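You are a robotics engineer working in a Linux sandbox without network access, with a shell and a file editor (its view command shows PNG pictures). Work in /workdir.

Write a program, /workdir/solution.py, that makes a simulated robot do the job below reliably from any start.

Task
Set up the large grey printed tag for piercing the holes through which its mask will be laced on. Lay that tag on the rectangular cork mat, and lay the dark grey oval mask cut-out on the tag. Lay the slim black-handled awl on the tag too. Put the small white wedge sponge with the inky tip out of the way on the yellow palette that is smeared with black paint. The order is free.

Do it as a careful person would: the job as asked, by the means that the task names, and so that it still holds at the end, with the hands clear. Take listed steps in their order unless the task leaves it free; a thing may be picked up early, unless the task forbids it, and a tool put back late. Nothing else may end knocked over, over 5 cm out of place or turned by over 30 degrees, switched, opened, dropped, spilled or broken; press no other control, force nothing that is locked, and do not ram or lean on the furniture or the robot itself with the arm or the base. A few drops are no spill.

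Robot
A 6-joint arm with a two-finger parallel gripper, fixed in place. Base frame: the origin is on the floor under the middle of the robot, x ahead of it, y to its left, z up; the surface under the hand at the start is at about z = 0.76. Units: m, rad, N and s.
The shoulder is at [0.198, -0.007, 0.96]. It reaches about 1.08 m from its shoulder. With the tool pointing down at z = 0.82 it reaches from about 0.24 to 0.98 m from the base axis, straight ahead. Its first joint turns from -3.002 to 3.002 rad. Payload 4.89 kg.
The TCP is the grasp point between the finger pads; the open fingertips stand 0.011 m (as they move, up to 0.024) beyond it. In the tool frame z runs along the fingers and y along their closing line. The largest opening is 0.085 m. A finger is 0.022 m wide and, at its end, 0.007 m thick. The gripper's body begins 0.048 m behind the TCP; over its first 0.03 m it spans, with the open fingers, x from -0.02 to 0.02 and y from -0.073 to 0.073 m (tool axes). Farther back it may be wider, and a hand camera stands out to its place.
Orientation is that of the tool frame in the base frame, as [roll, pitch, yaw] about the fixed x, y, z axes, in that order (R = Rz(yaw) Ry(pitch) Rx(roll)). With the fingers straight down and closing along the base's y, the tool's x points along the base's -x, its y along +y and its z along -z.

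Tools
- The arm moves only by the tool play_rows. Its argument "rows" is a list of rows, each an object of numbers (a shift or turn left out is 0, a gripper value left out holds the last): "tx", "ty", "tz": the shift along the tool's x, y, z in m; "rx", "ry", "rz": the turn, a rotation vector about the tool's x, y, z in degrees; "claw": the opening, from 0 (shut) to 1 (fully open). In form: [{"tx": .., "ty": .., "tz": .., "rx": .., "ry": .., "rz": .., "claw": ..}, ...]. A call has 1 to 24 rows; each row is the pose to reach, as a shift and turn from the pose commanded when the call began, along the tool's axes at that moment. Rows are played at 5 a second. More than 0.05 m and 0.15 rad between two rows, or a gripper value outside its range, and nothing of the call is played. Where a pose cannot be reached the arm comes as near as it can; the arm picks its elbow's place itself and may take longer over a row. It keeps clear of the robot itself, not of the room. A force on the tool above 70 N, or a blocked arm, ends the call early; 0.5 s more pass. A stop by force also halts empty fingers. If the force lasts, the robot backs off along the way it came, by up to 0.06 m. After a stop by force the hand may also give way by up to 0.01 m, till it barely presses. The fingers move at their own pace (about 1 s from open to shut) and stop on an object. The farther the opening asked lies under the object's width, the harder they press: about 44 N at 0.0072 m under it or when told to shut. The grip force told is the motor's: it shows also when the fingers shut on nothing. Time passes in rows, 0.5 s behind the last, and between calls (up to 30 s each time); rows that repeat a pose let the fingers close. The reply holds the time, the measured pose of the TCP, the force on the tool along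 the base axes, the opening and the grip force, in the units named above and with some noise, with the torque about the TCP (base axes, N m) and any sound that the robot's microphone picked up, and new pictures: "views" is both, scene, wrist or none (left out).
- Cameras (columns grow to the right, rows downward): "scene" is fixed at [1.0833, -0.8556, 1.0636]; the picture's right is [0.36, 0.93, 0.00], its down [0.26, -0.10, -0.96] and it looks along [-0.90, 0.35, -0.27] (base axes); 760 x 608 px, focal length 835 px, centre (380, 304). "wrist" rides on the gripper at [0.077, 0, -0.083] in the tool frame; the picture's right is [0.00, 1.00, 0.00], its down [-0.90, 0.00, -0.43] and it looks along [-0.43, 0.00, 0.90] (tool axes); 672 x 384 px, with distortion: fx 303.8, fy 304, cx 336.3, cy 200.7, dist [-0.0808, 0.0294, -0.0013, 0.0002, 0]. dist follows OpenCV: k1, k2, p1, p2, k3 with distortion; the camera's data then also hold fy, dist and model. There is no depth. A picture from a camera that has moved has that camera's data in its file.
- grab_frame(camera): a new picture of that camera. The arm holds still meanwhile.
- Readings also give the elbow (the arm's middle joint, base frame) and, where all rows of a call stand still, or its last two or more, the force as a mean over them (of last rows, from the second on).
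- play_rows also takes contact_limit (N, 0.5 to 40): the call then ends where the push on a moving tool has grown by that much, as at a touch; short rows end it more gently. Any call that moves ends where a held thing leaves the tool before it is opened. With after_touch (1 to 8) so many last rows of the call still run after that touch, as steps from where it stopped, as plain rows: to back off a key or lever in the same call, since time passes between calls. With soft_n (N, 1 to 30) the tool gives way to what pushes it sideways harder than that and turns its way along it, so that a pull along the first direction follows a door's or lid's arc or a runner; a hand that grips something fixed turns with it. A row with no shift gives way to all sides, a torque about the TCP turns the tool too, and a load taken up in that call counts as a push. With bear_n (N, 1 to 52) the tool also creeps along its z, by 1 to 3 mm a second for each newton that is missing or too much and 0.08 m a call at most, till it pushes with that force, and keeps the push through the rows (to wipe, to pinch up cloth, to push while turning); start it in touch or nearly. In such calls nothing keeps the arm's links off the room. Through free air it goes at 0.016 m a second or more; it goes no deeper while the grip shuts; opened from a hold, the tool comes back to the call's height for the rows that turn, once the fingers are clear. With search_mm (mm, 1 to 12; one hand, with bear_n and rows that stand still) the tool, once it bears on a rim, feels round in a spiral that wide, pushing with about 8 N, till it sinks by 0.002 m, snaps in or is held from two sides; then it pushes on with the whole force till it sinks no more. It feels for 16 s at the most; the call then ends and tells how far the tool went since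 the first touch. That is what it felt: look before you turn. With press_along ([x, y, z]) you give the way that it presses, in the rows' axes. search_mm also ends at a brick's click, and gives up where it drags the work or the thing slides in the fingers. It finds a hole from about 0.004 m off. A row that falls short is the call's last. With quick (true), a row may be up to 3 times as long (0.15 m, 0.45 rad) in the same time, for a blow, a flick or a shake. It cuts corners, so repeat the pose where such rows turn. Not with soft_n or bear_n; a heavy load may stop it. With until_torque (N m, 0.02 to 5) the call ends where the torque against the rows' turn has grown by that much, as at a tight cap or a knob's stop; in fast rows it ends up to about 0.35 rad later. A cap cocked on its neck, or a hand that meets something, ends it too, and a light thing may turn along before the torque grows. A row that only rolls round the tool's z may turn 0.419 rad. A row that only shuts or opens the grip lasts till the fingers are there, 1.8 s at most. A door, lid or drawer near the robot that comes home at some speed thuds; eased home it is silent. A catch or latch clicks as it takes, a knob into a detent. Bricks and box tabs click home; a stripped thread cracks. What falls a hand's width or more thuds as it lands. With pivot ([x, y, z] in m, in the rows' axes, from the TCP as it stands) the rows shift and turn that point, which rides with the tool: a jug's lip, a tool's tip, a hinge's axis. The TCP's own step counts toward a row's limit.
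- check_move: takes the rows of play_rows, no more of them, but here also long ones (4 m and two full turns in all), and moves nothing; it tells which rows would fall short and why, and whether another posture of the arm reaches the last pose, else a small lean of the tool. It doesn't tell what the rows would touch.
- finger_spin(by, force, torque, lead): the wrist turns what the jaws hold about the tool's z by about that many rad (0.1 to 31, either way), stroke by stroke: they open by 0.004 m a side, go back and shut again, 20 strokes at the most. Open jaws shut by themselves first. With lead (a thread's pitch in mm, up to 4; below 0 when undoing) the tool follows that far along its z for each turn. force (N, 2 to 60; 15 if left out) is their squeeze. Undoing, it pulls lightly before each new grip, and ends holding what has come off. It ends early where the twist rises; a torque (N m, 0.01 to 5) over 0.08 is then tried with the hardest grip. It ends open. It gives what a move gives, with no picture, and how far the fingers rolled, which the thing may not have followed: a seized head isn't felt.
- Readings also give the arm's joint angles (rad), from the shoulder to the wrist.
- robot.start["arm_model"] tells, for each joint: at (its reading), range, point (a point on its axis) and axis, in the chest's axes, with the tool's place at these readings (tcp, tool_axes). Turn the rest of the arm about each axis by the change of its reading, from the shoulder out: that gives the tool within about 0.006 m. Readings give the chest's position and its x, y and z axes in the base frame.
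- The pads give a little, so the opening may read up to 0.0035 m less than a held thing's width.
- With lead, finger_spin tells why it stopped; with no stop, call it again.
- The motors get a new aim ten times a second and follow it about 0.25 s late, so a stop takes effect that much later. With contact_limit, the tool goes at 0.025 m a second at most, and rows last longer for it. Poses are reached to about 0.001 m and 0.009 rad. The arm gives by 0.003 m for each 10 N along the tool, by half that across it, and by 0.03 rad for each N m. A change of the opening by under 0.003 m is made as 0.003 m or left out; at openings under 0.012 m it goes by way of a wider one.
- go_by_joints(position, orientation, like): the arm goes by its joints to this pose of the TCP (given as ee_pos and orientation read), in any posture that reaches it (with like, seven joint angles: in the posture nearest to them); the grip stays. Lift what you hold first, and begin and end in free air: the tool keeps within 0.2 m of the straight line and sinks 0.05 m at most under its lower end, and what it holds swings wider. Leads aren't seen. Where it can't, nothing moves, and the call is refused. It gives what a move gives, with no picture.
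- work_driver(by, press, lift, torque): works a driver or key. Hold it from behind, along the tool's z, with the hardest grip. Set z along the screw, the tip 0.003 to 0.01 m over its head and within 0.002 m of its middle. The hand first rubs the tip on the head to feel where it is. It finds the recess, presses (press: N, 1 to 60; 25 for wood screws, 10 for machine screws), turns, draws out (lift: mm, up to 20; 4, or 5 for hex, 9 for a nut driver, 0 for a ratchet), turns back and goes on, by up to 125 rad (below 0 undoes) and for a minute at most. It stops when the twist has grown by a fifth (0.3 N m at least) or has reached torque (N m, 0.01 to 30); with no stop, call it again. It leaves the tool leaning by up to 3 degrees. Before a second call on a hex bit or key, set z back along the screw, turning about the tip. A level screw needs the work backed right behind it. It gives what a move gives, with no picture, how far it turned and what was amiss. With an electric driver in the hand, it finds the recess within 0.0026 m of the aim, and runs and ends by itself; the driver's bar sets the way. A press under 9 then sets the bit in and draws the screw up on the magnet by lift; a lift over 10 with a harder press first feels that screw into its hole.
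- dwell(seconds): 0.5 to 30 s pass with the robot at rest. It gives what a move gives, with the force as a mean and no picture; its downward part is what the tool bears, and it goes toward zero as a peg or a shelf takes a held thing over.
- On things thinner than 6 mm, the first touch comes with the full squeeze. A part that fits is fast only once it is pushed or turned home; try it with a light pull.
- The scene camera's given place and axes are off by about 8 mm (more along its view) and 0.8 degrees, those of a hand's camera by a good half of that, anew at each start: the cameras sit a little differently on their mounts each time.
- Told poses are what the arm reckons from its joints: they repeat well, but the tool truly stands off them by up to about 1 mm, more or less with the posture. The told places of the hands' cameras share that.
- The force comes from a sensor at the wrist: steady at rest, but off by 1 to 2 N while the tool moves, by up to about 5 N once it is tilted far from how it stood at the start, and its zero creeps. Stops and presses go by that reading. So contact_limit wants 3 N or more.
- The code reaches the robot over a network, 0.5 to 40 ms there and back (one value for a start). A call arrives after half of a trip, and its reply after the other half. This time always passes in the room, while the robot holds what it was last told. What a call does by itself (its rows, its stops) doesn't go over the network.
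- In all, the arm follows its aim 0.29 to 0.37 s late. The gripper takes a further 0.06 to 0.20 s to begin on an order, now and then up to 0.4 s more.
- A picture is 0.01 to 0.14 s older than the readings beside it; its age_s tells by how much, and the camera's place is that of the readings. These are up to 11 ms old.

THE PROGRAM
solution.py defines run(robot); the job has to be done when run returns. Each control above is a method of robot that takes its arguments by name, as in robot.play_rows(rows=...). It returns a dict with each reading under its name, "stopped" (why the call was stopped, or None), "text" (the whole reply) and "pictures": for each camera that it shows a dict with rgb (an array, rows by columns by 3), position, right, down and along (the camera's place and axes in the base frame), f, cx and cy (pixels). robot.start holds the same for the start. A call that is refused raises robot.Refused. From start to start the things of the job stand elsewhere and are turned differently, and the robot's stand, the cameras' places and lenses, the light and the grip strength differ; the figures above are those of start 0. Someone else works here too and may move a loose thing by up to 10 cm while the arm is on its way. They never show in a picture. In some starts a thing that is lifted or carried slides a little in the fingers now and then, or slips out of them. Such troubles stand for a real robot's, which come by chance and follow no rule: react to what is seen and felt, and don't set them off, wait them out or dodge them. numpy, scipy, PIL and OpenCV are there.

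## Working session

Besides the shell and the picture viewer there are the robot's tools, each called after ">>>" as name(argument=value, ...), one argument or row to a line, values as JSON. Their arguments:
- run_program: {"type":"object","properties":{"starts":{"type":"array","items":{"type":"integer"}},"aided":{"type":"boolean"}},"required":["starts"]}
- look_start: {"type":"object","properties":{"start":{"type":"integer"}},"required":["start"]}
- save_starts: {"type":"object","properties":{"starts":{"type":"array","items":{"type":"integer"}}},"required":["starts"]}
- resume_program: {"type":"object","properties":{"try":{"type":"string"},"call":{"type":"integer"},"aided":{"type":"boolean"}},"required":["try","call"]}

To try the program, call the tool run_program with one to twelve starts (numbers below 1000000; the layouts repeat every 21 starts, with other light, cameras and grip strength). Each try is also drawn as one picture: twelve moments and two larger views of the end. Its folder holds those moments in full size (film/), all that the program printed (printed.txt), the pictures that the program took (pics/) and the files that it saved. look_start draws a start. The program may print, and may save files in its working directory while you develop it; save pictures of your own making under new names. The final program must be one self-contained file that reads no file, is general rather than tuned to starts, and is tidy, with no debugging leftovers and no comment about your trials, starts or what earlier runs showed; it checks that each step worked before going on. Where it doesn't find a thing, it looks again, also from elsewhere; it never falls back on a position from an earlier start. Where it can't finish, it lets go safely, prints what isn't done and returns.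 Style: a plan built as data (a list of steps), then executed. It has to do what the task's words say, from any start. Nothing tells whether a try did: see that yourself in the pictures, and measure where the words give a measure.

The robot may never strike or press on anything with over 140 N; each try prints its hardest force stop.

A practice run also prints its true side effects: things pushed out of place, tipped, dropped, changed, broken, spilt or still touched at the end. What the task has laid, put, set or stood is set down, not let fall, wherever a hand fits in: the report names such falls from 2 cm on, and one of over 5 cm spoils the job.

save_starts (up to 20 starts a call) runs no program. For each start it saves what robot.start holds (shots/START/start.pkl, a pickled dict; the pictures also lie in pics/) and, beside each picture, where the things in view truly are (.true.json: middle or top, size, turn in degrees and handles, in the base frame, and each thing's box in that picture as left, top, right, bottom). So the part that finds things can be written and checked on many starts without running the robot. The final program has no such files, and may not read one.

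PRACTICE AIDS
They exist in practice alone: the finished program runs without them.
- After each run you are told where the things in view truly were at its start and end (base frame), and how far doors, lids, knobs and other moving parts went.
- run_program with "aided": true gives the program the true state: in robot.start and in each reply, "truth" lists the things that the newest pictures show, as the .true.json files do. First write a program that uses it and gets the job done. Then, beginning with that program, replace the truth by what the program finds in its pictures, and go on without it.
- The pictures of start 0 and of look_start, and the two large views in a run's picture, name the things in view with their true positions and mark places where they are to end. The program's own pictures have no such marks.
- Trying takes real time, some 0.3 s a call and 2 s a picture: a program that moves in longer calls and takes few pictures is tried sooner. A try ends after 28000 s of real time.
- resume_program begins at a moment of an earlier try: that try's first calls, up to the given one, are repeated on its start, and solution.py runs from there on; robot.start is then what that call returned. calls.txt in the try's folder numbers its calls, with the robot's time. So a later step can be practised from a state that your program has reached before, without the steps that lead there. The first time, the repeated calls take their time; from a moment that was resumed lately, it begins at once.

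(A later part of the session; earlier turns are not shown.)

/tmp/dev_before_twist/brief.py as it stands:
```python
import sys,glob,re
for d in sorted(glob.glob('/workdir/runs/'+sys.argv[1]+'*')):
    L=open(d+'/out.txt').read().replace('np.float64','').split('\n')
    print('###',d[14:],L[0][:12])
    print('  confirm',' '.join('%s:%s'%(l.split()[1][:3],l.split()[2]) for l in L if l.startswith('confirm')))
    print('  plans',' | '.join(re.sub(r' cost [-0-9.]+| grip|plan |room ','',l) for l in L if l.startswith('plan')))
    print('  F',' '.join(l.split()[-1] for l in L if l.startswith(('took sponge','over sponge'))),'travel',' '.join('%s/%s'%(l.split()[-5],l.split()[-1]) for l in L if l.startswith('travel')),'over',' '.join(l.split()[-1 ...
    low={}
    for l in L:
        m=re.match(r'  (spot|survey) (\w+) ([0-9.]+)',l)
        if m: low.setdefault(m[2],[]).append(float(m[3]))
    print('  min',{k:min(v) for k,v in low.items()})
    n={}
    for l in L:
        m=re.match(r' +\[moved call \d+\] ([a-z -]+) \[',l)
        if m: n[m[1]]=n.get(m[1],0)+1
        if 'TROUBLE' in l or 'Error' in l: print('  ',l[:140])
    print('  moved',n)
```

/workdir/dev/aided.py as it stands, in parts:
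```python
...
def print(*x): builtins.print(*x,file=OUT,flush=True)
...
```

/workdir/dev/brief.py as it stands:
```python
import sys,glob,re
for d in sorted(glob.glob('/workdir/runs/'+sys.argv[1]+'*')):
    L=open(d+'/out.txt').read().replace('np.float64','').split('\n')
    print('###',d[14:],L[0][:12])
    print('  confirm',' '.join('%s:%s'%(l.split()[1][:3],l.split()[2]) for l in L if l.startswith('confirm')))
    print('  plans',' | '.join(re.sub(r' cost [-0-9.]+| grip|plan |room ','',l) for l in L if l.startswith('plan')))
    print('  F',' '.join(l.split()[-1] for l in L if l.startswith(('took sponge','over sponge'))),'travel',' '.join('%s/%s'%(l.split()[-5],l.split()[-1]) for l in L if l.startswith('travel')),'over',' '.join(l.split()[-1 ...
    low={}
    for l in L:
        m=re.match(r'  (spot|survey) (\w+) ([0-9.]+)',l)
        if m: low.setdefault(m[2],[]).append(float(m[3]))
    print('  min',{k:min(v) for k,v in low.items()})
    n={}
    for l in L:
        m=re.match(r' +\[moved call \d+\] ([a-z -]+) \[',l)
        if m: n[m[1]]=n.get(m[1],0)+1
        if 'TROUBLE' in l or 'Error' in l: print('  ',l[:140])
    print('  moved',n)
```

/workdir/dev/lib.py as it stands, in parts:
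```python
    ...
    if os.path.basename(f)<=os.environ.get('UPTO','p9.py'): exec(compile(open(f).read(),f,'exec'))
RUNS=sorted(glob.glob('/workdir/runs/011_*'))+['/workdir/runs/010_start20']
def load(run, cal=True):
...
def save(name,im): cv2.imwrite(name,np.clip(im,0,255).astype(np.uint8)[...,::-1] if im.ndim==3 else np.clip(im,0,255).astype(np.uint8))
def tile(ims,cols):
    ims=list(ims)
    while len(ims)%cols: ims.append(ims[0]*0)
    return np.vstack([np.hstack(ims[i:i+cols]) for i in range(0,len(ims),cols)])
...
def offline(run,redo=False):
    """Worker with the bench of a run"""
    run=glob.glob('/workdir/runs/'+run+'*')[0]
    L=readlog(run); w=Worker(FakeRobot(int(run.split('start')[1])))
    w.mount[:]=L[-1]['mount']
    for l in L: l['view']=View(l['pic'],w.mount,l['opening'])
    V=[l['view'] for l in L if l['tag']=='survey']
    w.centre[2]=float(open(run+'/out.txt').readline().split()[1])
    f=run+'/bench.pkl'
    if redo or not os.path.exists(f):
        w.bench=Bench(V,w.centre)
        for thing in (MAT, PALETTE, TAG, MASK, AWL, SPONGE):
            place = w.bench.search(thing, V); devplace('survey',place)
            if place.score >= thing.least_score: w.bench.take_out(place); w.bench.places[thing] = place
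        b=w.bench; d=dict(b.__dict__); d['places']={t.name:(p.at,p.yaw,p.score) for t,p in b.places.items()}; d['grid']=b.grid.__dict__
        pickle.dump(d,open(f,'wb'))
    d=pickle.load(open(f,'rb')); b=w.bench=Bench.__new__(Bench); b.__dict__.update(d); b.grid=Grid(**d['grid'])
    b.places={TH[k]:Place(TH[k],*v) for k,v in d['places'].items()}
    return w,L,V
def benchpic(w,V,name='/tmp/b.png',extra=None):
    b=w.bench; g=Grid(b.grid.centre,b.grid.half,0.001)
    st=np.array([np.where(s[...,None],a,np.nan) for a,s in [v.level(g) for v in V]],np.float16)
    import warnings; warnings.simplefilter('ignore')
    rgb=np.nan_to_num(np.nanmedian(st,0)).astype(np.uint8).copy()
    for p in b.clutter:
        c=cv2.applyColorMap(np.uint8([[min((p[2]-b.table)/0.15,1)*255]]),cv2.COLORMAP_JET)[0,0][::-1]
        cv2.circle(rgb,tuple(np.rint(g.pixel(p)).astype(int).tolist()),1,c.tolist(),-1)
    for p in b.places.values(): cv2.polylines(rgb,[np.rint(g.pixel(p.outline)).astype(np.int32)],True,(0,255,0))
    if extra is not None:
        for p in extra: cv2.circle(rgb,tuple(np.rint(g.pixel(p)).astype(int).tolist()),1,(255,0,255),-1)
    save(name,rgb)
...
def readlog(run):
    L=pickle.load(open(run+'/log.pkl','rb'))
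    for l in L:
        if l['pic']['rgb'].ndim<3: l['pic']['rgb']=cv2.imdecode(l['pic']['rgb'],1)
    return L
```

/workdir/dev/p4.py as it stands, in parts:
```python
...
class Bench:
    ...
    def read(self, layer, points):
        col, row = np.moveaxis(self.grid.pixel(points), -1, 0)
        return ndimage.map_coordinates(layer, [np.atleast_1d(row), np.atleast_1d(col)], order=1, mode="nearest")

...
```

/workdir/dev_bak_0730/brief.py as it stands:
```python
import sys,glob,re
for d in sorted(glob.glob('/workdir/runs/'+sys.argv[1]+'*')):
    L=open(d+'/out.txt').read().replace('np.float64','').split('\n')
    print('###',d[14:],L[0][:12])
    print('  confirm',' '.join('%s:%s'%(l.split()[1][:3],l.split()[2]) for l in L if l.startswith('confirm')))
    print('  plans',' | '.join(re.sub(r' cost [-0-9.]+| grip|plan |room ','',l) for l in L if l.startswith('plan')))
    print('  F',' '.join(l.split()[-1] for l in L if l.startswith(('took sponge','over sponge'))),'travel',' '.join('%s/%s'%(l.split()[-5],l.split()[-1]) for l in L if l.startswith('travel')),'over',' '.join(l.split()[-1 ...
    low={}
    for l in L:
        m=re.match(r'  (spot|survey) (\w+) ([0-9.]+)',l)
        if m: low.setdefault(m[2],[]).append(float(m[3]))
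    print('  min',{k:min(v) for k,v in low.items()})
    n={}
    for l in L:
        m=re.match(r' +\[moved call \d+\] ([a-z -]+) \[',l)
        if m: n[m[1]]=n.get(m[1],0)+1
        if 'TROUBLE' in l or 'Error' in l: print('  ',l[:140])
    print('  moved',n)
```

>>> run_program(
  starts=[179,183,185,166,167,168,169,170],
  aided=true,
)

```text
start 179: the program ran to its end; ended at 438 s after 151 calls; force stops 0; side effects: none; picture: runs/038_start179/film.png
truly, at the start (base frame, m): printed tag middle [0.526, -0.552, 0.761], turned -137.0 degrees; cork piercing mat top [0.771, -0.651, 0.768], turned -135.0 degrees; mask cut-out middle [0.53, -0.7, 0.804], turned -135.0 degrees; awl middle [0.287, -0.574, 0.767], turned -116.0 degrees; wedge sponge middle [0.336, -0.624, 0.767]; paint palette middle [0.406, -0.796, 0.765], turned -135.0 degrees; ink roller middle [0.147, -0.682, 0.77], turned -135.0 degrees; rubber roller middle [0.179, -0.714, 0.777], turned to -0.0 degrees (shut 0.0, open 360.0); coffee mug middle [0.329, -0.747, 0.81], turned -127.0 degrees; short eyelash yarn middle [0.433, -0.664, 0.761]; computer mouse middle [0.212, -0.796, 0.773], turned -135.0 degrees; cord offcut middle [0.445, -0.736, 0.761]; plastic spatula middle [0.344, -0.801, 0.764], turned -135.0 degrees; thread spool middle [0.53, -0.7, 0.782], turned -135.0 degrees; long eyelash yarn middle [0.444, -0.768, 0.761]; plastic cup middle [0.289, -0.856, 0.797], turned -135.0 degrees
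truly, at the end (base frame, m): printed tag middle [0.773, -0.66, 0.769], turned -49.0 degrees; cork piercing mat top [0.772, -0.651, 0.768], turned -135.0 degrees; mask cut-out middle [0.787, -0.668, 0.77], turned -78.0 degrees; awl middle [0.746, -0.644, 0.776], turned -138.0 degrees; wedge sponge middle [0.402, -0.774, 0.776]; paint palette middle [0.406, -0.796, 0.765], turned -135.0 degrees; lid middle [0.754, -0.49, 0.818], turned 15.0 degrees; cork piercing mat middle [0.772, -0.651, 0.764], turned -135.0 degrees; punch lever middle [0.656, -0.769, 0.826], turned to -0.0 degrees (shut 0.0, open 24.0); medium jar middle [0.754, -0.49, 0.79], turned 15.0 degrees; punch pin middle [0.62, -0.733, 0.787], slid to -0.0 (shut 0.0, open 0.006); lever punch middle [0.649, -0.762, 0.782], turned -135.0 degrees; brick stencil middle [0.704, -0.48, 0.76], its own corners [[0.703, -0.405, 0.76], [0.652, -0.426, 0.76], [0.704, -0.554, 0.76], [0.755, -0.533, 0.76]], 100% lying open; shallow paint pot middle [0.751, -0.441, 0.768], turned -135.0 degrees; thread spool middle [0.528, -0.698, 0.782], turned -135.0 degrees; small glue bottle middle [0.745, -0.403, 0.768], turned -66.0 degrees
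truly, parts that move: rubber roller turns from 0 (shut) to 360 (open) degrees: -0 at the start, -0 to -0 on the way, -0 at the end; punch lever turns from 0 (shut) to 24 (open) degrees: -0 at the start, -0 to -0 on the way, -0 at the end; punch pin slides from 0 (shut) to 6 (open) mm: -0 at the start, -0 to -0 on the way, -0 at the end; binder clip handle turns from 0 (shut) to 32 (open) degrees: -0 at the start, -0 to -0 on the way, -0 at the end

start 183: the program ran to its end; ended at 456 s after 154 calls; force stops 0; side effects: none; picture: runs/038_start183/film.png
truly, at the start (base frame, m): printed tag middle [0.491, -0.588, 0.761], turned -137.0 degrees; cork piercing mat top [0.736, -0.686, 0.768], turned -135.0 degrees; mask cut-out middle [0.495, -0.735, 0.804], turned -135.0 degrees; awl middle [0.19, -0.608, 0.767], turned -157.0 degrees; wedge sponge middle [0.301, -0.659, 0.767]; paint palette middle [0.371, -0.832, 0.765], turned -135.0 degrees; leaf stencil middle [0.59, -0.437, 0.761], its own corners [[0.6, -0.303, 0.761], [0.484, -0.356, 0.761], [0.58, -0.57, 0.76], [0.697, -0.518, 0.761]], 100% lying open; painted sheet middle [0.608, -0.355, 0.76], its own corners [[0.588, -0.235, 0.76], [0.489, -0.334, 0.76], [0.629, -0.474, 0.761], [0.728, -0.375, 0.76]], 100% lying open; short eyelash yarn middle [0.398, -0.699, 0.761]; coffee mug middle [0.293, -0.783, 0.81], turned -127.0 degrees
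truly, at the end (base frame, m): printed tag middle [0.738, -0.689, 0.769], turned -45.0 degrees; cork piercing mat top [0.736, -0.686, 0.768], turned -135.0 degrees; mask cut-out middle [0.744, -0.704, 0.77], turned 165.0 degrees; awl middle [0.706, -0.673, 0.776], turned -134.0 degrees; wedge sponge middle [0.38, -0.824, 0.775]; paint palette middle [0.371, -0.832, 0.765], turned -135.0 degrees; punch lever middle [0.62, -0.804, 0.826], turned to -0.0 degrees (shut 0.0, open 24.0); cork piercing mat middle [0.736, -0.686, 0.764], turned -135.0 degrees; lever punch middle [0.614, -0.797, 0.782], turned -135.0 degrees; lid middle [0.718, -0.525, 0.818], turned 15.0 degrees; thread spool middle [0.493, -0.733, 0.782], turned -135.0 degrees; medium jar middle [0.718, -0.525, 0.79], turned 15.0 degrees; brick stencil middle [0.668, -0.515, 0.76], its own corners [[0.668, -0.441, 0.76], [0.617, -0.461, 0.76], [0.669, -0.589, 0.76], [0.72, -0.569, 0.76]], 100% lying open; shallow paint pot middle [0.716, -0.476, 0.768], turned -135.0 degrees; small glue bottle middle [0.709, -0.438, 0.768], turned -66.0 degrees; short eyelash yarn middle [0.398, -0.699, 0.761]
truly, parts that move: rubber roller turns from 0 (shut) to 360 (open) degrees: -0 at the start, -0 to -0 on the way, -0 at the end; binder clip handle turns from 0 (shut) to 32 (open) degrees: -0 at the start, -0 to -0 on the way, -0 at the end; punch lever turns from 0 (shut) to 24 (open) degrees: -0 at the start, -0 to -0 on the way, -0 at the end

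start 185: the program ran to its end; ended at 420 s after 149 calls; force stops 0; side effects: none; picture: runs/038_start185/film.png
truly, at the start (base frame, m): printed tag middle [0.42, -0.517, 0.761], turned -137.0 degrees; cork piercing mat top [0.665, -0.615, 0.768], turned -135.0 degrees; mask cut-out middle [0.424, -0.665, 0.804], turned -135.0 degrees; awl middle [0.205, -0.512, 0.767], turned 134.0 degrees; wedge sponge middle [0.23, -0.588, 0.767]; paint palette middle [0.3, -0.761, 0.765], turned -135.0 degrees; ink roller middle [0.041, -0.647, 0.77], turned -135.0 degrees; rubber roller middle [0.073, -0.679, 0.777], turned to -0.0 degrees (shut 0.0, open 360.0); coffee mug middle [0.223, -0.712, 0.81], turned -127.0 degrees; computer mouse middle [0.106, -0.76, 0.773], turned -135.0 degrees; plastic cup middle [0.183, -0.821, 0.797], turned -135.0 degrees; plastic spatula middle [0.238, -0.765, 0.764], turned -135.0 degrees; short eyelash yarn middle [0.327, -0.628, 0.761]; marker pen middle [-0.03, -0.903, 0.769], turned 35.0 degrees; rinse jar middle [0.245, -0.859, 0.813], turned -135.0 degrees; cord offcut middle [0.339, -0.701, 0.761]
truly, at the end (base frame, m): printed tag middle [0.665, -0.616, 0.769], turned -45.0 degrees; cork piercing mat top [0.665, -0.615, 0.768], turned -135.0 degrees; mask cut-out middle [0.67, -0.63, 0.77], turned 136.0 degrees; awl middle [0.65, -0.588, 0.776], turned 46.0 degrees; wedge sponge middle [0.303, -0.751, 0.775]; paint palette middle [0.3, -0.761, 0.765], turned -135.0 degrees; punch lever middle [0.55, -0.733, 0.826], turned to -0.0 degrees (shut 0.0, open 24.0); cork piercing mat middle [0.665, -0.615, 0.764], turned -135.0 degrees; punch pin middle [0.514, -0.698, 0.787], slid to -0.0 (shut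 0.0, open 0.006); lever punch middle [0.543, -0.727, 0.782], turned -135.0 degrees; lid middle [0.648, -0.454, 0.818], turned 15.0 degrees; thread spool middle [0.422, -0.663, 0.782], turned -135.0 degrees; medium jar middle [0.648, -0.454, 0.79], turned 15.0 degrees; brick stencil middle [0.598, -0.444, 0.76], its own corners [[0.597, -0.37, 0.76], [0.546, -0.391, 0.76], [0.598, -0.519, 0.76], [0.649, -0.498, 0.76]], 100% lying open; shallow paint pot middle [0.645, -0.405, 0.768], turned -135.0 degrees; black lacing cord middle [0.456, -0.873, 0.761]
truly, parts that move: rubber roller turns from 0 (shut) to 360 (open) degrees: -0 at the start, -0 to -0 on the way, -0 at the end; punch lever turns from 0 (shut) to 24 (open) degrees: -0 at the start, -0 to -0 on the way, -0 at the end; punch pin slides from 0 (shut) to 6 (open) mm: -0 at the start, -0 to -0 on the way, -0 at the end; binder clip handle turns from 0 (shut) to 32 (open) degrees: -0 at the start, -0 to -0 on the way, -0 at the end

start 166: the program ran to its end; ended at 408 s after 149 calls; force stops 0; side effects: none; picture: runs/038_start166/film.png
truly, at the start (base frame, m): printed tag middle [0.42, -0.517, 0.761], turned -137.0 degrees; cork piercing mat top [0.665, -0.615, 0.768], turned -135.0 degrees; mask cut-out middle [0.424, -0.665, 0.804], turned -135.0 degrees; awl middle [0.226, -0.472, 0.767], turned 124.0 degrees; wedge sponge middle [0.23, -0.588, 0.767]; paint palette middle [0.3, -0.761, 0.765], turned -135.0 degrees; ink roller middle [0.041, -0.647, 0.77], turned -135.0 degrees; rubber roller middle [0.073, -0.679, 0.777], turned to -0.0 degrees (shut 0.0, open 360.0); coffee mug middle [0.223, -0.712, 0.81], turned -127.0 degrees; computer mouse middle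 [0.106, -0.76, 0.773], turned -135.0 degrees; short eyelash yarn middle [0.327, -0.628, 0.761]
truly, at the end (base frame, m): printed tag middle [0.667, -0.617, 0.769], turned -44.0 degrees; cork piercing mat top [0.665, -0.616, 0.768], turned -135.0 degrees; mask cut-out middle [0.672, -0.63, 0.77], turned 136.0 degrees; awl middle [0.653, -0.59, 0.776], turned 46.0 degrees; wedge sponge middle [0.302, -0.751, 0.775]; paint palette middle [0.3, -0.761, 0.765], turned -135.0 degrees; punch lever middle [0.55, -0.733, 0.826], turned to -0.0 degrees (shut 0.0, open 24.0); cork piercing mat middle [0.665, -0.616, 0.764], turned -135.0 degrees; punch pin middle [0.514, -0.698, 0.787], slid to -0.0 (shut 0.0, open 0.006); lever punch middle [0.543, -0.727, 0.782], turned -135.0 degrees; lid middle [0.648, -0.454, 0.818], turned 15.0 degrees; thread spool middle [0.422, -0.662, 0.782], turned -135.0 degrees; medium jar middle [0.648, -0.454, 0.79], turned 15.0 degrees; brick stencil middle [0.598, -0.444, 0.76], its own corners [[0.597, -0.37, 0.76], [0.546, -0.391, 0.76], [0.598, -0.519, 0.76], [0.649, -0.498, 0.76]], 100% lying open; shallow paint pot middle [0.645, -0.405, 0.768], turned -135.0 degrees; black lacing cord middle [0.456, -0.873, 0.761]
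truly, parts that move: rubber roller turns from 0 (shut) to 360 (open) degrees: -0 at the start, -0 to -0 on the way, -0 at the end; punch pin slides from 0 (shut) to 6 (open) mm: -0 at the start, -0 to -0 on the way, -0 at the end; punch lever turns from 0 (shut) to 24 (open) degrees: -0 at the start, -0 to -0 on the way, -0 at the end; binder clip handle turns from 0 (shut) to 32 (open) degrees: -0 at the start, -0 to -0 on the way, -0 at the end

start 167: the program ran to its end; ended at 460 s after 164 calls; force stops 0; side effects: none; picture: runs/038_start167/film.png
truly, at the start (base frame, m): printed tag middle [0.42, -0.446, 0.761], turned -137.0 degrees; cork piercing mat top [0.665, -0.544, 0.768], turned -135.0 degrees; mask cut-out middle [0.424, -0.594, 0.804], turned -135.0 degrees; awl middle [0.221, -0.393, 0.767], turned -68.0 degrees; wedge sponge middle [0.23, -0.517, 0.767]; paint palette middle [0.3, -0.69, 0.765], turned -135.0 degrees; marker pen middle [-0.03, -0.832, 0.769], turned 35.0 degrees; marker pen cap middle [-0.001, -0.872, 0.769], turned 35.0 degrees; cup of creamer middle [0.099, -0.863, 0.788], turned -135.0 degrees; computer mouse middle [0.106, -0.69, 0.773], turned -135.0 degrees; rubber roller middle [0.073, -0.608, 0.777], turned to -0.0 degrees (shut 0.0, open 360.0); ink roller middle [0.041, -0.576, 0.77], turned -135.0 degrees; paint rag middle [-0.187, -0.979, 0.761], its own corners [[-0.197, -0.868, 0.761], [-0.292, -1.007, 0.764], [-0.177, -1.091, 0.764], [-0.078, -0.956, 0.761]], 100% lying open; plastic cup middle [0.183, -0.75, 0.797], turned -135.0 degrees; art brush middle [-0.072, -1.017, 0.765], turned -135.0 degrees; paint dish middle [-0.014, -1.061, 0.773], turned -135.0 degrees
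truly, at the end (base frame, m): printed tag middle [0.667, -0.548, 0.769], turned -43.0 degrees; cork piercing mat top [0.665, -0.545, 0.768], turned -135.0 degrees; mask cut-out middle [0.683, -0.551, 0.77], turned -58.0 degrees; awl middle [0.653, -0.52, 0.776], turned 47.0 degrees; wedge sponge middle [0.302, -0.681, 0.775]; paint palette middle [0.3, -0.69, 0.765], turned -135.0 degrees; cork piercing mat middle [0.665, -0.545, 0.764], turned -135.0 degrees; punch lever middle [0.55, -0.662, 0.826], turned to -0.0 degrees (shut 0.0, open 24.0); lid middle [0.648, -0.383, 0.818], turned 15.0 degrees; punch pin middle [0.514, -0.627, 0.787], slid to -0.0 (shut 0.0, open 0.006); medium jar middle [0.648, -0.383, 0.79], turned 15.0 degrees; lever punch middle [0.543, -0.656, 0.782], turned -135.0 degrees; brick stencil middle [0.598, -0.374, 0.76], its own corners [[0.597, -0.299, 0.76], [0.546, -0.32, 0.76], [0.598, -0.448, 0.76], [0.649, -0.427, 0.76]], 100% lying open; shallow paint pot middle [0.645, -0.335, 0.768], turned -135.0 degrees; thread spool middle [0.422, -0.592, 0.782], turned -135.0 degrees; small glue bottle middle [0.639, -0.297, 0.768], turned -66.0 degrees
truly, parts that move: rubber roller turns from 0 (shut) to 360 (open) degrees: -0 at the start, -0 to -0 on the way, -0 at the end; punch lever turns from 0 (shut) to 24 (open) degrees: -0 at the start, -0 to -0 on the way, -0 at the end; punch pin slides from 0 (shut) to 6 (open) mm: -0 at the start, -0 to -0 on the way, -0 at the end; binder clip handle turns from 0 (shut) to 32 (open) degrees: -0 at the start, -0 to -0 on the way, -0 at the end

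start 168: the program ran to its end; ended at 1053 s after 480 calls; force stops 0; side effects: none; picture: runs/038_start168/film.png
truly, at the start (base frame, m): printed tag middle [0.42, -0.517, 0.761], turned -137.0 degrees; cork piercing mat top [0.665, -0.615, 0.768], turned -135.0 degrees; mask cut-out middle [0.424, -0.665, 0.804], turned -135.0 degrees; awl middle [0.159, -0.488, 0.767], turned 4.0 degrees; wedge sponge middle [0.23, -0.588, 0.767]; paint palette middle [0.3, -0.761, 0.765], turned -135.0 degrees; painted sheet middle [0.537, -0.284, 0.76], its own corners [[0.517, -0.165, 0.76], [0.418, -0.264, 0.76], [0.558, -0.404, 0.761], [0.657, -0.305, 0.76]], 100% lying open; leaf stencil middle [0.52, -0.366, 0.761], its own corners [[0.53, -0.233, 0.761], [0.413, -0.285, 0.761], [0.509, -0.499, 0.76], [0.626, -0.447, 0.761]], 100% lying open; small glue bottle middle [0.639, -0.368, 0.768], turned -66.0 degrees; shallow paint pot middle [0.645, -0.405, 0.768], turned -135.0 degrees; gel plate middle [0.735, -0.212, 0.766], turned -135.0 degrees; lid middle [0.648, -0.454, 0.818], turned 15.0 degrees; brick stencil middle [0.598, -0.444, 0.76], its own corners [[0.597, -0.37, 0.76], [0.546, -0.391, 0.76], [0.598, -0.519, 0.76], [0.649, -0.498, 0.76]], 100% lying open; medium jar middle [0.648, -0.454, 0.79], turned 15.0 degrees; rubber stamp middle [0.778, -0.071, 0.799], turned -45.0 degrees; glue stick middle [0.849, -0.141, 0.803], turned -135.0 degrees
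truly, at the end (base frame, m): printed tag middle [0.669, -0.623, 0.769], turned -49.0 degrees; cork piercing mat top [0.667, -0.615, 0.768], turned -135.0 degrees; mask cut-out middle [0.683, -0.626, 0.77], turned -49.0 degrees; awl middle [0.656, -0.594, 0.776], turned 42.0 degrees; wedge sponge middle [0.322, -0.737, 0.782]; paint palette middle [0.3, -0.761, 0.765], turned -135.0 degrees; punch lever middle [0.55, -0.733, 0.826], turned to -0.0 degrees (shut 0.0, open 24.0); punch pin middle [0.514, -0.698, 0.787], slid to -0.0 (shut 0.0, open 0.006); cork piercing mat middle [0.667, -0.615, 0.764], turned -135.0 degrees; lever punch middle [0.543, -0.727, 0.782], turned -135.0 degrees; lid middle [0.648, -0.454, 0.818], turned 15.0 degrees; thread spool middle [0.422, -0.662, 0.782], turned -135.0 degrees; medium jar middle [0.648, -0.454, 0.79], turned 15.0 degrees; brick stencil middle [0.598, -0.444, 0.76], its own corners [[0.597, -0.37, 0.76], [0.546, -0.391, 0.76], [0.598, -0.519, 0.76], [0.649, -0.498, 0.76]], 100% lying open; shallow paint pot middle [0.645, -0.405, 0.768], turned -135.0 degrees; small glue bottle middle [0.639, -0.368, 0.768], turned -66.0 degrees
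truly, parts that move: rubber roller turns from 0 (shut) to 360 (open) degrees: -0 at the start, -0 to -0 on the way, -0 at the end; punch pin slides from 0 (shut) to 6 (open) mm: -0 at the start, -0 to -0 on the way, -0 at the end; punch lever turns from 0 (shut) to 24 (open) degrees: -0 at the start, -0 to -0 on the way, -0 at the end; binder clip handle turns from 0 (shut) to 32 (open) degrees: -0 at the start, -0 to -0 on the way, -0 at the end
Not done: lay the sponge on the palette (the sponge is nowhere to be seen).

start 169: the program ran to its end; ended at 442 s after 152 calls; force stops 0; side effects: none; picture: runs/038_start169/film.png
truly, at the start (base frame, m): printed tag middle [0.42, -0.517, 0.761], turned -137.0 degrees; cork piercing mat top [0.665, -0.615, 0.768], turned -135.0 degrees; mask cut-out middle [0.424, -0.665, 0.804], turned -135.0 degrees; awl middle [0.177, -0.501, 0.767], turned -168.0 degrees; wedge sponge middle [0.23, -0.588, 0.767]; paint palette middle [0.3, -0.761, 0.765], turned -135.0 degrees; ink roller middle [0.041, -0.647, 0.77], turned -135.0 degrees; rubber roller middle [0.073, -0.679, 0.777], turned to -0.0 degrees (shut 0.0, open 360.0); coffee mug middle [0.223, -0.712, 0.81], turned -127.0 degrees; short eyelash yarn middle [0.327, -0.628, 0.761]; computer mouse middle [0.106, -0.76, 0.773], turned -135.0 degrees; cord offcut middle [0.339, -0.701, 0.761]; thread spool middle [0.424, -0.665, 0.782], turned -135.0 degrees; plastic spatula middle [0.238, -0.765, 0.764], turned -135.0 degrees; long eyelash yarn middle [0.338, -0.733, 0.761]; leaf stencil middle [0.52, -0.366, 0.761], its own corners [[0.53, -0.233, 0.761], [0.413, -0.285, 0.761], [0.509, -0.499, 0.76], [0.626, -0.447, 0.761]], 100%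 lying open
truly, at the end (base frame, m): printed tag middle [0.665, -0.619, 0.769], turned -45.0 degrees; cork piercing mat top [0.665, -0.615, 0.768], turned -135.0 degrees; mask cut-out middle [0.669, -0.632, 0.77], turned 135.0 degrees; awl middle [0.637, -0.606, 0.776], turned -135.0 degrees; wedge sponge middle [0.303, -0.753, 0.775]; paint palette middle [0.3, -0.761, 0.765], turned -135.0 degrees; punch lever middle [0.55, -0.733, 0.826], turned to -0.0 degrees (shut 0.0, open 24.0); cork piercing mat middle [0.665, -0.615, 0.764], turned -135.0 degrees; punch pin middle [0.514, -0.698, 0.787], slid to -0.0 (shut 0.0, open 0.006); lever punch middle [0.543, -0.727, 0.782], turned -135.0 degrees; lid middle [0.648, -0.454, 0.818], turned 15.0 degrees; thread spool middle [0.422, -0.662, 0.782], turned -135.0 degrees; medium jar middle [0.648, -0.454, 0.79], turned 15.0 degrees; brick stencil middle [0.598, -0.444, 0.76], its own corners [[0.597, -0.37, 0.76], [0.546, -0.391, 0.76], [0.598, -0.519, 0.76], [0.649, -0.498, 0.76]], 100% lying open; shallow paint pot middle [0.645, -0.405, 0.768], turned -135.0 degrees; black lacing cord middle [0.456, -0.873, 0.761]
truly, parts that move: rubber roller turns from 0 (shut) to 360 (open) degrees: -0 at the start, -0 to -0 on the way, -0 at the end; punch lever turns from 0 (shut) to 24 (open) degrees: -0 at the start, -0 to -0 on the way, -0 at the end; punch pin slides from 0 (shut) to 6 (open) mm: -0 at the start, -0 to -0 on the way, -0 at the end; binder clip handle turns from 0 (shut) to 32 (open) degrees: -0 at the start, -0 to -0 on the way, -0 at the end

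start 170: the program ran to its end; ended at 409 s after 148 calls; force stops 0; side effects: none; picture: runs/038_start170/film.png
truly, at the start (base frame, m): printed tag middle [0.491, -0.517, 0.761], turned -137.0 degrees; cork piercing mat top [0.736, -0.615, 0.768], turned -135.0 degrees; mask cut-out middle [0.495, -0.665, 0.804], turned -135.0 degrees; awl middle [0.27, -0.519, 0.767], turned 65.0 degrees; wedge sponge middle [0.301, -0.588, 0.767]; paint palette middle [0.371, -0.761, 0.765], turned -135.0 degrees; ink roller middle [0.112, -0.647, 0.77], turned -135.0 degrees; rubber roller middle [0.144, -0.679, 0.777], turned to -0.0 degrees (shut 0.0, open 360.0); coffee mug middle [0.293, -0.712, 0.81], turned -127.0 degrees; computer mouse middle [0.177, -0.76, 0.773], turned -135.0 degrees; short eyelash yarn middle [0.398, -0.628, 0.761]
truly, at the end (base frame, m): printed tag middle [0.739, -0.617, 0.769], turned -45.0 degrees; cork piercing mat top [0.736, -0.616, 0.768], turned -135.0 degrees; mask cut-out middle [0.746, -0.624, 0.77], turned -60.0 degrees; awl middle [0.724, -0.587, 0.776], turned 45.0 degrees; wedge sponge middle [0.373, -0.751, 0.775]; paint palette middle [0.371, -0.761, 0.765], turned -135.0 degrees; lid middle [0.718, -0.454, 0.818], turned 15.0 degrees; cork piercing mat middle [0.736, -0.616, 0.764], turned -135.0 degrees; punch lever middle [0.62, -0.733, 0.826], turned to -0.0 degrees (shut 0.0, open 24.0); medium jar middle [0.718, -0.454, 0.79], turned 15.0 degrees; lever punch middle [0.614, -0.727, 0.782], turned -135.0 degrees; brick stencil middle [0.668, -0.444, 0.76], its own corners [[0.668, -0.37, 0.76], [0.617, -0.391, 0.76], [0.669, -0.519, 0.76], [0.72, -0.498, 0.76]], 100% lying open; shallow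 paint pot middle [0.716, -0.405, 0.768], turned -135.0 degrees; thread spool middle [0.492, -0.662, 0.782], turned -135.0 degrees; small glue bottle middle [0.709, -0.368, 0.768], turned -66.0 degrees; leaf stencil middle [0.59, -0.366, 0.761], its own corners [[0.6, -0.233, 0.761], [0.484, -0.285, 0.761], [0.58, -0.499, 0.76], [0.697, -0.447, 0.761]], 100% lying open
truly, parts that move: rubber roller turns from 0 (shut) to 360 (open) degrees: -0 at the start, -0 to -0 on the way, -0 at the end; binder clip handle turns from 0 (shut) to 32 (open) degrees: -0 at the start, -0 to -0 on the way, -0 at the end; punch lever turns from 0 (shut) to 24 (open) degrees: -0 at the start, -0 to -0 on the way, -0 at the end
```

```bash
cd /workdir; python3 dev/brief.py 038 | grep -v "confirm\|plans\|moved\|min"; for n in 168 179; do echo "## $n"; sed -n '/== lay the sponge/,$p' runs/038_start$n/out.txt | head -24 | cut -c1-150; done; cat > /tmp/a.py <<'E'
exec(open('/workdir/dev/lib.py').read())
import re
ims=[]
for r in ('038_start168','038_start179','038_start183'):
    L=readlog('/workdir/runs/'+r); T=open('/workdir/runs/'+r+'/out.txt').read(); T=T[T.index('== lay the sponge'):]
    idx=[int(x) for x in re.findall(r'pic (\d+)',T)][2:5]
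    for i in idx:
        im=L[i]['pic']['rgb'][40:384,150:530].copy(); cv2.putText(im,'%s %d'%(r[-3:],i),(2,14),0,0.5,(0,255,255),1); ims.append(im)
        print(r,i,[(t['centre'],t['corners'],t['top_z']) for t in L[i]['truth'] if 'sponge' in t['name']])
save('/tmp/b.png',tile(ims,3))
E
python3 /tmp/a.py
```

```text
### 038_start166 table 0.7600
  F 1.7 1.7 travel 0.00/0.025 0.00/0.021 0.02/0.019 0.02/0.014 over -0.0101 -0.0167 -0.0104 -0.0202 -0.0087 -0.0167 -0.0105 -0.0202
### 038_start167 table 0.7600
  F 1.4 1.8 travel 0.00/0.023 0.00/0.024 0.00/0.028 0.00/0.028 0.02/0.015 over -0.0069 -0.0169 -0.0104 -0.0222 -0.0075 -0.0161 -0.0113 -0.0223
   TROUBLE stopped in row 10: the held thing left the tool; the commanded pose is now the measured one
### 038_start168 table 0.7604
  F 1.3 1.2 travel 0.00/0.025 0.00/0.024 0.00/0.021 0.02/0.013 over -0.0015 -0.0159 -0.0105 -0.001 -0.0165 -0.0099
   TROUBLE the sponge is nowhere to be seen
   TROUBLE the sponge is nowhere to be seen
   TROUBLE the sponge is nowhere to be seen
   TROUBLE the sponge is nowhere to be seen
   TROUBLE the sponge is nowhere to be seen
   TROUBLE the sponge is nowhere to be seen
   TROUBLE the sponge is nowhere to be seen
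   TROUBLE the sponge is nowhere to be seen
### 038_start169 table 0.7601
  F 1.7 1.4 travel 0.00/0.025 0.00/0.022 0.00/0.018 0.02/0.016 over -0.0098 -0.0169 -0.0102 -0.0231 -0.011 -0.0158 -0.008 -0.0231
### 038_start170 table 0.7607
  F 1.5 1.2 travel 0.00/0.025 0.00/0.021 0.04/0.026 0.02/0.014 over -0.0106 -0.0199 -0.0069 -0.0198 -0.0103 -0.0197 -0.0015 -0.0198
### 038_start179 table 0.7597
  F 1.8 1.9 travel 0.00/0.025 0.00/0.024 0.02/0.022 0.02/0.006 over -0.0013 -0.014 -0.0093 -0.007 -0.0007 -0.014 -0.0094 -0.007
### 038_start183 table 0.7603
  F 1.0 1.7 travel 0.00/0.025 0.00/0.022 0.02/0.025 0.00/0.018 over -0.0109 -0.014 -0.0062 -0.0192 -0.0095 -0.0143 -0.0046 -0.0192
### 038_start185 table 0.7602
  F 2.0 1.3 travel 0.00/0.025 0.00/0.023 0.04/0.026 0.02/0.015 over -0.0109 -0.016 -0.0094 -0.0211 -0.0113 -0.0158 -0.0049 -0.0204
## 168
== lay the sponge on the palette  t=354.9
  pic 38
  spot palette 0.73 [ 0.3006 -0.7613  0.7604] 0 err 1mm
  pic 39
  spot sponge 0.76 [ 0.2231 -0.5874  0.7604] -17 err 7mm
plan sponge room 0.0140 cost 0.0048 grip cost 0.0048
  pic 40
confirm sponge 0.95
took sponge 0.015 1.3
travel [ 0.302 -0.752  0.823] lift 0.02 aside 0.12 room 0.013
over sponge 0.015 1.2
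     [moved call 139] wedge sponge [ 0.23  -0.588  0.767] -> [ 0.291 -0.753  0.798] None None
  pic 41
confirm palette 0.9
touch dz 0.0004 [0.9, -1.4, 1.6]
     [moved call 146] wedge sponge [ 0.291 -0.753  0.798] -> [ 0.322 -0.737  0.782] None None
  pic 42
  spot palette 0.66 [ 0.3018 -0.7593  0.7604] -2 err 2mm
  spot sponge 0.14 [ 0.3809 -0.6854  0.7604] 37 err 78mm
  pic 43
  spot sponge 0.13 [ 0.3752 -0.688   0.7604] 46 err 72mm
  pic 44
  spot sponge 0.17 [ 0.3356 -0.5515  0.7604] 134 err 186mm
  pic 45
## 179
== lay the sponge on the palette  t=370.6
  pic 38
  spot palette 0.73 [ 0.4072 -0.7951  0.7597] 0 err 1mm
  pic 39
  spot sponge 0.76 [ 0.3304 -0.6214  0.7597] -17 err 6mm
plan sponge room 0.0081 cost 0.0036 grip cost 0.0036
  pic 40
confirm sponge 0.35
took sponge 0.0128 1.8
travel [ 0.405 -0.786  0.822] lift 0.02 aside 0.08 room 0.006
over sponge 0.0128 1.9
     [moved call 142] wedge sponge [ 0.336 -0.624  0.767] -> [ 0.398 -0.786  0.798] None None
  pic 41
confirm palette 0.52
touch dz 0.0001 [1.4, 0.6, 2.0]
     [moved call 149] wedge sponge [ 0.398 -0.786  0.798] -> [ 0.402 -0.774  0.776] None None
  pic 42
  spot palette 0.52 [ 0.4092 -0.7939  0.7597] 0 err 4mm
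  spot sponge 0.67 [ 0.4104 -0.7717  0.7687] -165 err 9mm
overhang sponge -0.007
== lay the tag on the mat  t=428.6
  pic 43
  spot mat 0.78 [ 0.7728 -0.6499  0.7597] 45 err 1mm
  spot tag 0.76 [ 0.7736 -0.6591  0.7677] 42 err 1mm
038_start168 40 [([0.23, -0.588, 0.767], [[0.24, -0.603, 0.762], [0.252, -0.579, 0.764], [0.209, -0.572, 0.765], [0.199, -0.591, 0.761]], 0.779)]
038_start168 41 [([0.291, -0.753, 0.798], [[0.315, -0.763, 0.794], [0.319, -0.741, 0.792], [0.277, -0.74, 0.795], [0.274, -0.768, 0.798]], 0.811)]
038_start168 42 [([0.322, -0.737, 0.782], [[0.33, -0.76, 0.771], [0.326, -0.71, 0.792], [0.322, -0.707, 0.79], [0.313, -0.754, 0.778]], 0.795)]
038_start179 40 [([0.336, -0.624, 0.767], [[0.346, -0.639, 0.762], [0.358, -0.615, 0.764], [0.315, -0.607, 0.765], [0.305, -0.626, 0.761]], 0.779)]
038_start179 41 [([0.398, -0.786, 0.798], [[0.422, -0.797, 0.79], [0.427, -0.776, 0.791], [0.383, -0.777, 0.798], [0.381, -0.8, 0.798]], 0.811)]
038_start179 42 [([0.402, -0.774, 0.776], [[0.429, -0.778, 0.773], [0.428, -0.757, 0.769], [0.386, -0.766, 0.771], [0.388, -0.793, 0.773]], 0.787)]
038_start183 40 [([0.301, -0.659, 0.767], [[0.311, -0.674, 0.762], [0.322, -0.65, 0.764], [0.28, -0.643, 0.765], [0.27, -0.662, 0.761]], 0.779)]
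038_start183 41 [([0.381, -0.826, 0.799], [[0.408, -0.828, 0.792], [0.406, -0.807, 0.793], [0.363, -0.821, 0.798], [0.368, -0.844, 0.797]], 0.811)]
038_start183 42 [([0.38, -0.824, 0.775], [[0.407, -0.828, 0.774], [0.406, -0.806, 0.771], [0.362, -0.82, 0.784], [0.364, -0.842, 0.785]], 0.786)]
```

View /tmp/b.png

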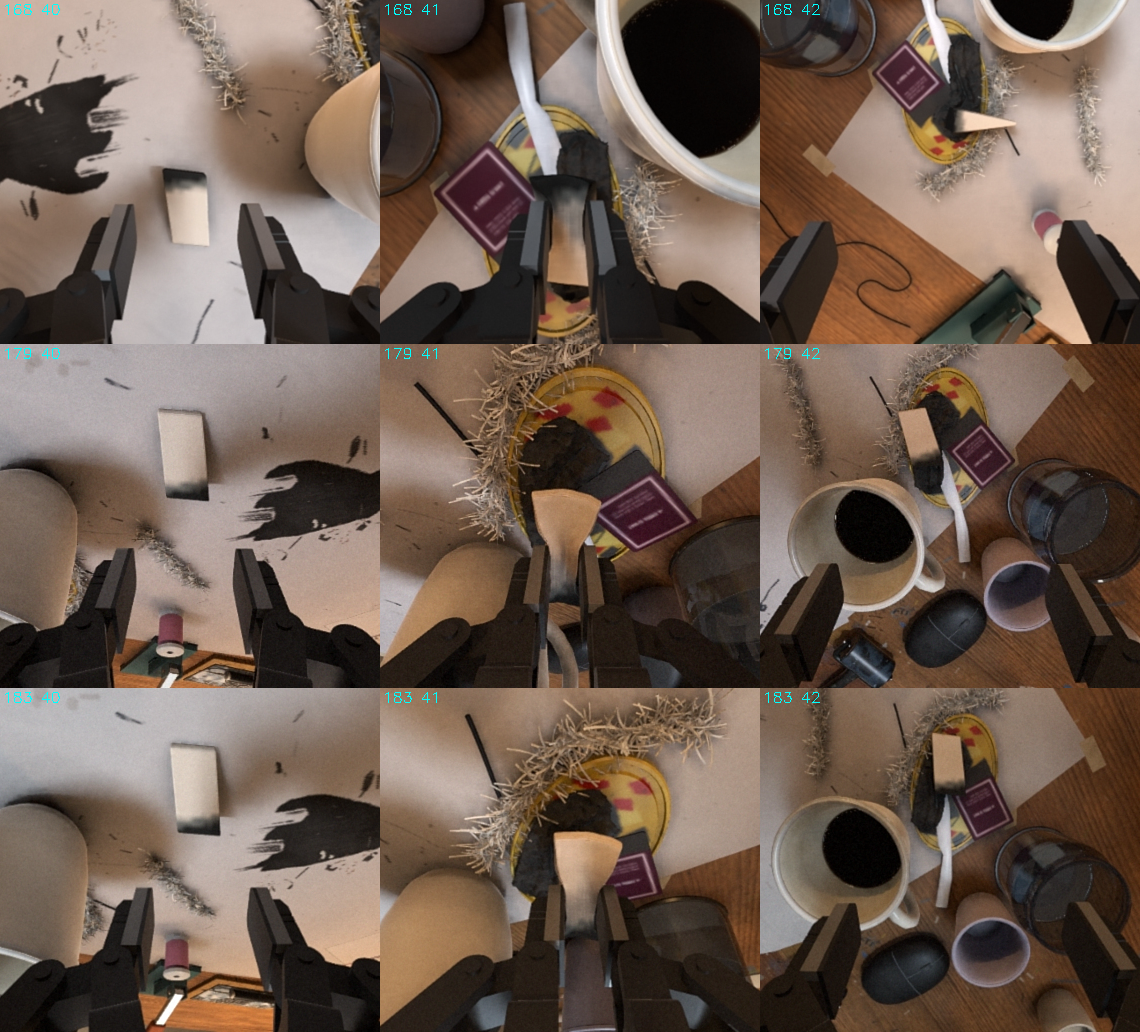

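```bash
cd /workdir; python3 - <<'E'
import glob,re,numpy as np
for f in sorted(glob.glob('/workdir/runs/0[23]*/out.txt')):
    T=open(f).read()
    for m in re.finditer(r'over sponge (\S+) (\S+)\n.*\n.*\n.*\ntouch dz (\S+) (.*)\n +\[moved call \d+\] wedge sponge \[(.*?)\] -> \[(.*?)\]',T):
        a,b=(np.array(x.split(),float) for x in m.groups()[4:]); print(f[14:17],m[1],m[3],np.round(1000*(b-a)[:2]).astype(int),b[2],end=' | ')
E
echo; sed -n 136,148p runs/038_start168/calls.txt
```

```text
020 0.0149 0.0007 [0 0] 0.775 | 020 0.0144 -0.0002 [ 1 -1] 0.775 | 020 0.016 0.0002 [ 5 -5] 0.775 | 020 0.0147 0.0003 [0 0] 0.775 | 025 0.0161 0.0003 [-1 -1] 0.775 | 026 0.0164 0.0006 [ 1 -1] 0.775 | 026 0.0127 0.0001 [1 0] 0.775 | 026 0.0165 -0.0002 [2 1] 0.775 | 026 0.0139 0.0009 [ 0 -1] 0.775 | 031 0.016 0.0006 [ 1 -1] 0.775 | 031 0.0163 0.0004 [3 9] 0.776 | 031 0.0141 0.0001 [1 0] 0.775 | 031 0.0143 -0.0004 [0 7] 0.775 | 031 0.0158 0.0001 [1 1] 0.775 | 031 0.0164 0.0005 [ 0 -1] 0.775 | 031 0.0156 0.0008 [ 1 -2] 0.775 | 031 0.0148 0.0005 [1 0] 0.775 | 035 0.0133 0.0000 [1 0] 0.775 | 035 0.0163 0.0003 [ 0 -1] 0.775 | 035 0.0144 0.0005 [ 0 -1] 0.775 | 035 0.0164 0.0001 [0 0] 0.775 | 035 0.015 0.0004 [0 0] 0.775 | 035 0.0163 0.0006 [0 0] 0.775 | 036 0.0148 0.0004 [-1 -1] 0.775 | 036 0.0143 0.0000 [ 0 -1] 0.775 | 036 0.0165 0.0000 [0 0] 0.775 | 037 0.0136 0.0006 [ 1 -1] 0.775 | 037 0.0144 -0.0002 [1 0] 0.775 | 037 0.0159 -0.0001 [1 0] 0.775 | 037 0.016 0.0007 [ 1 -2] 0.775 | 037 0.0141 0.0003 [1 0] 0.775 | 037 0.0164 0.0002 [3 1] 0.775 | 037 0.0147 0.0003 [0 0] 0.775 | 037 0.0164 0.0003 [ 0 -1] 0.775 | 038 0.0132 0.0001 [2 0] 0.775 | 038 0.0128 0.0003 [ 0 -1] 0.775 | 038 0.015 0.0004 [31 16] 0.782 | 038 0.0144 0.0006 [ 1 -1] 0.775 | 038 0.0147 0.0002 [0 0] 0.775 | 038 0.0128 0.0001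 [ 4 12] 0.776 | 038 0.0144 0.0001 [-1  2] 0.775 | 038 0.0115 0.0001 [1 0] 0.775 | 
136 388.0 s play_rows
137 394.2 s play_rows
138 396.0 s play_rows
139 396.0 s grab_frame
140 397.1 s play_rows
141 398.7 s play_rows
142 400.4 s play_rows
143 402.0 s play_rows
144 403.0 s play_rows
145 404.7 s play_rows
146 404.7 s grab_frame
147 412.6 s play_rows
148 412.6 s grab_frame
```

```bash
cd /workdir; cat > solution.py <<'E'
import numpy as np, cv2
from scipy.spatial.transform import Rotation
def run(robot):
    ims=[]
    def shot(l):
        r=robot.grab_frame(camera='wrist'); im=r['pictures']['wrist']['rgb'][130:384,230:450].copy()
        im=cv2.resize(im,None,fx=1.4,fy=1.4); cv2.putText(im,l,(2,14),0,0.5,(0,255,255),1); ims.append(im)
        print(l,r['opening'],r['finger_force'],r['contact_force'],r['ee_pos'],[(t['centre'],t['top_z']) for t in r['truth'] if 'sponge' in t['name']])
    R=Rotation.from_euler('xyz',robot.start['orientation']).as_matrix(); up=np.array([0,0,1.])@R
    shot('touch')
    robot.play_rows(rows=[dict(claw=0.036/0.085)]*3); shot('open')
    for k in range(4):
        robot.play_rows(rows=[dict(tx=up[0]*0.005,ty=up[1]*0.005,tz=up[2]*0.005)]); shot('up%d'%k)
    cv2.imwrite('probe.png',np.vstack([np.hstack(ims[:3]),np.hstack(ims[3:])])[...,::-1])
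E
```

```text
(no output)
```

>>> resume_program(
  try="038_start168",
  call=141,
  aided=true,
)

```text
start 168: the program crashed; ended at 399 s after 1 calls; force stops 0; side effects: wedge sponge is still touched; picture: runs/039_start168/film.png
truly, at the start (base frame, m): printed tag middle [0.42, -0.517, 0.761], turned -137.0 degrees; cork piercing mat top [0.665, -0.615, 0.768], turned -135.0 degrees; mask cut-out middle [0.424, -0.665, 0.804], turned -135.0 degrees; awl middle [0.159, -0.488, 0.767], turned 4.0 degrees; wedge sponge middle [0.23, -0.588, 0.767]; paint palette middle [0.3, -0.761, 0.765], turned -135.0 degrees; painted sheet middle [0.537, -0.284, 0.76], its own corners [[0.517, -0.165, 0.76], [0.418, -0.264, 0.76], [0.558, -0.404, 0.761], [0.657, -0.305, 0.76]], 100% lying open; leaf stencil middle [0.52, -0.366, 0.761], its own corners [[0.53, -0.233, 0.761], [0.413, -0.285, 0.761], [0.509, -0.499, 0.76], [0.626, -0.447, 0.761]], 100% lying open; small glue bottle middle [0.639, -0.368, 0.768], turned -66.0 degrees; shallow paint pot middle [0.645, -0.405, 0.768], turned -135.0 degrees; gel plate middle [0.735, -0.212, 0.766], turned -135.0 degrees; lid middle [0.648, -0.454, 0.818], turned 15.0 degrees; brick stencil middle [0.598, -0.444, 0.76], its own corners [[0.597, -0.37, 0.76], [0.546, -0.391, 0.76], [0.598, -0.519, 0.76], [0.649, -0.498, 0.76]], 100% lying open; medium jar middle [0.648, -0.454, 0.79], turned 15.0 degrees; rubber stamp middle [0.778, -0.071, 0.799], turned -45.0 degrees; glue stick middle [0.849, -0.141, 0.803], turned -135.0 degrees
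truly, at the end (base frame, m): printed tag middle [0.669, -0.623, 0.769], turned -49.0 degrees; cork piercing mat top [0.667, -0.615, 0.768], turned -135.0 degrees; mask cut-out middle [0.683, -0.626, 0.77], turned -49.0 degrees; awl middle [0.656, -0.594, 0.776], turned 42.0 degrees; wedge sponge middle [0.292, -0.751, 0.774]; paint palette middle [0.3, -0.761, 0.765], turned -135.0 degrees; plastic card middle [0.292, -0.788, 0.767], turned -135.0 degrees; long eyelash yarn middle [0.338, -0.733, 0.761]; cord offcut middle [0.339, -0.701, 0.761]; plastic spatula middle [0.238, -0.765, 0.764], turned -135.0 degrees; coffee mug middle [0.223, -0.712, 0.81], turned -127.0 degrees; rinse jar middle [0.245, -0.859, 0.813], turned -135.0 degrees; short eyelash yarn middle [0.327, -0.628, 0.761]; plastic cup middle [0.183, -0.821, 0.797], turned -135.0 degrees; thread spool middle [0.422, -0.662, 0.782], turned -135.0 degrees; black lacing cord middle [0.456, -0.873, 0.761]
truly, parts that move: rubber roller turns from 0 (shut) to 360 (open) degrees: -0 at the start, -0 to -0 on the way, -0 at the end; punch pin slides from 0 (shut) to 6 (open) mm: -0 at the start, -0 to -0 on the way, -0 at the end; punch lever turns from 0 (shut) to 24 (open) degrees: -0 at the start, -0 to -0 on the way, -0 at the end
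Traceback (most recent call last):
  File "solution.py", line 10, in run
    shot('touch')
    ~~~~^^^^^^^^^
  File "solution.py", line 8, in shot
    print(l,r['opening'],r['finger_force'],r['contact_force'],r['ee_pos'],[(t['centre'],t['top_z']) for t in r['truth'] if 'sponge' in t['name']])
            ~^^^^^^^^^^^
KeyError: 'opening'
```

```bash
cd /workdir; cat > solution.py <<'E'
import numpy as np, cv2
from scipy.spatial.transform import Rotation
def run(robot):
    ims=[]
    def shot(l,p):
        r=robot.grab_frame(camera='wrist'); im=r['pictures']['wrist']['rgb'][130:384,230:450].copy()
        im=cv2.resize(im,None,fx=1.4,fy=1.4); cv2.putText(im,l,(2,14),0,0.5,(0,255,255),1); ims.append(im)
        print(l,p['opening'],p['finger_force'],p['contact_force'],p['ee_pos'],[(t['centre'],t['top_z']) for t in r['truth'] if 'sponge' in t['name']])
    R=Rotation.from_euler('xyz',robot.start['orientation']).as_matrix(); up=np.array([0,0,1.])@R
    shot('touch',robot.start)
    shot('open',robot.play_rows(rows=[dict(claw=0.036/0.085)]*3))
    for k in range(4):
        shot('up%d'%k,robot.play_rows(rows=[dict(tx=up[0]*0.005,ty=up[1]*0.005,tz=up[2]*0.005)]))
    cv2.imwrite('probe.png',np.vstack([np.hstack(ims[:3]),np.hstack(ims[3:])])[...,::-1])
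E
```

```text
(no output)
```

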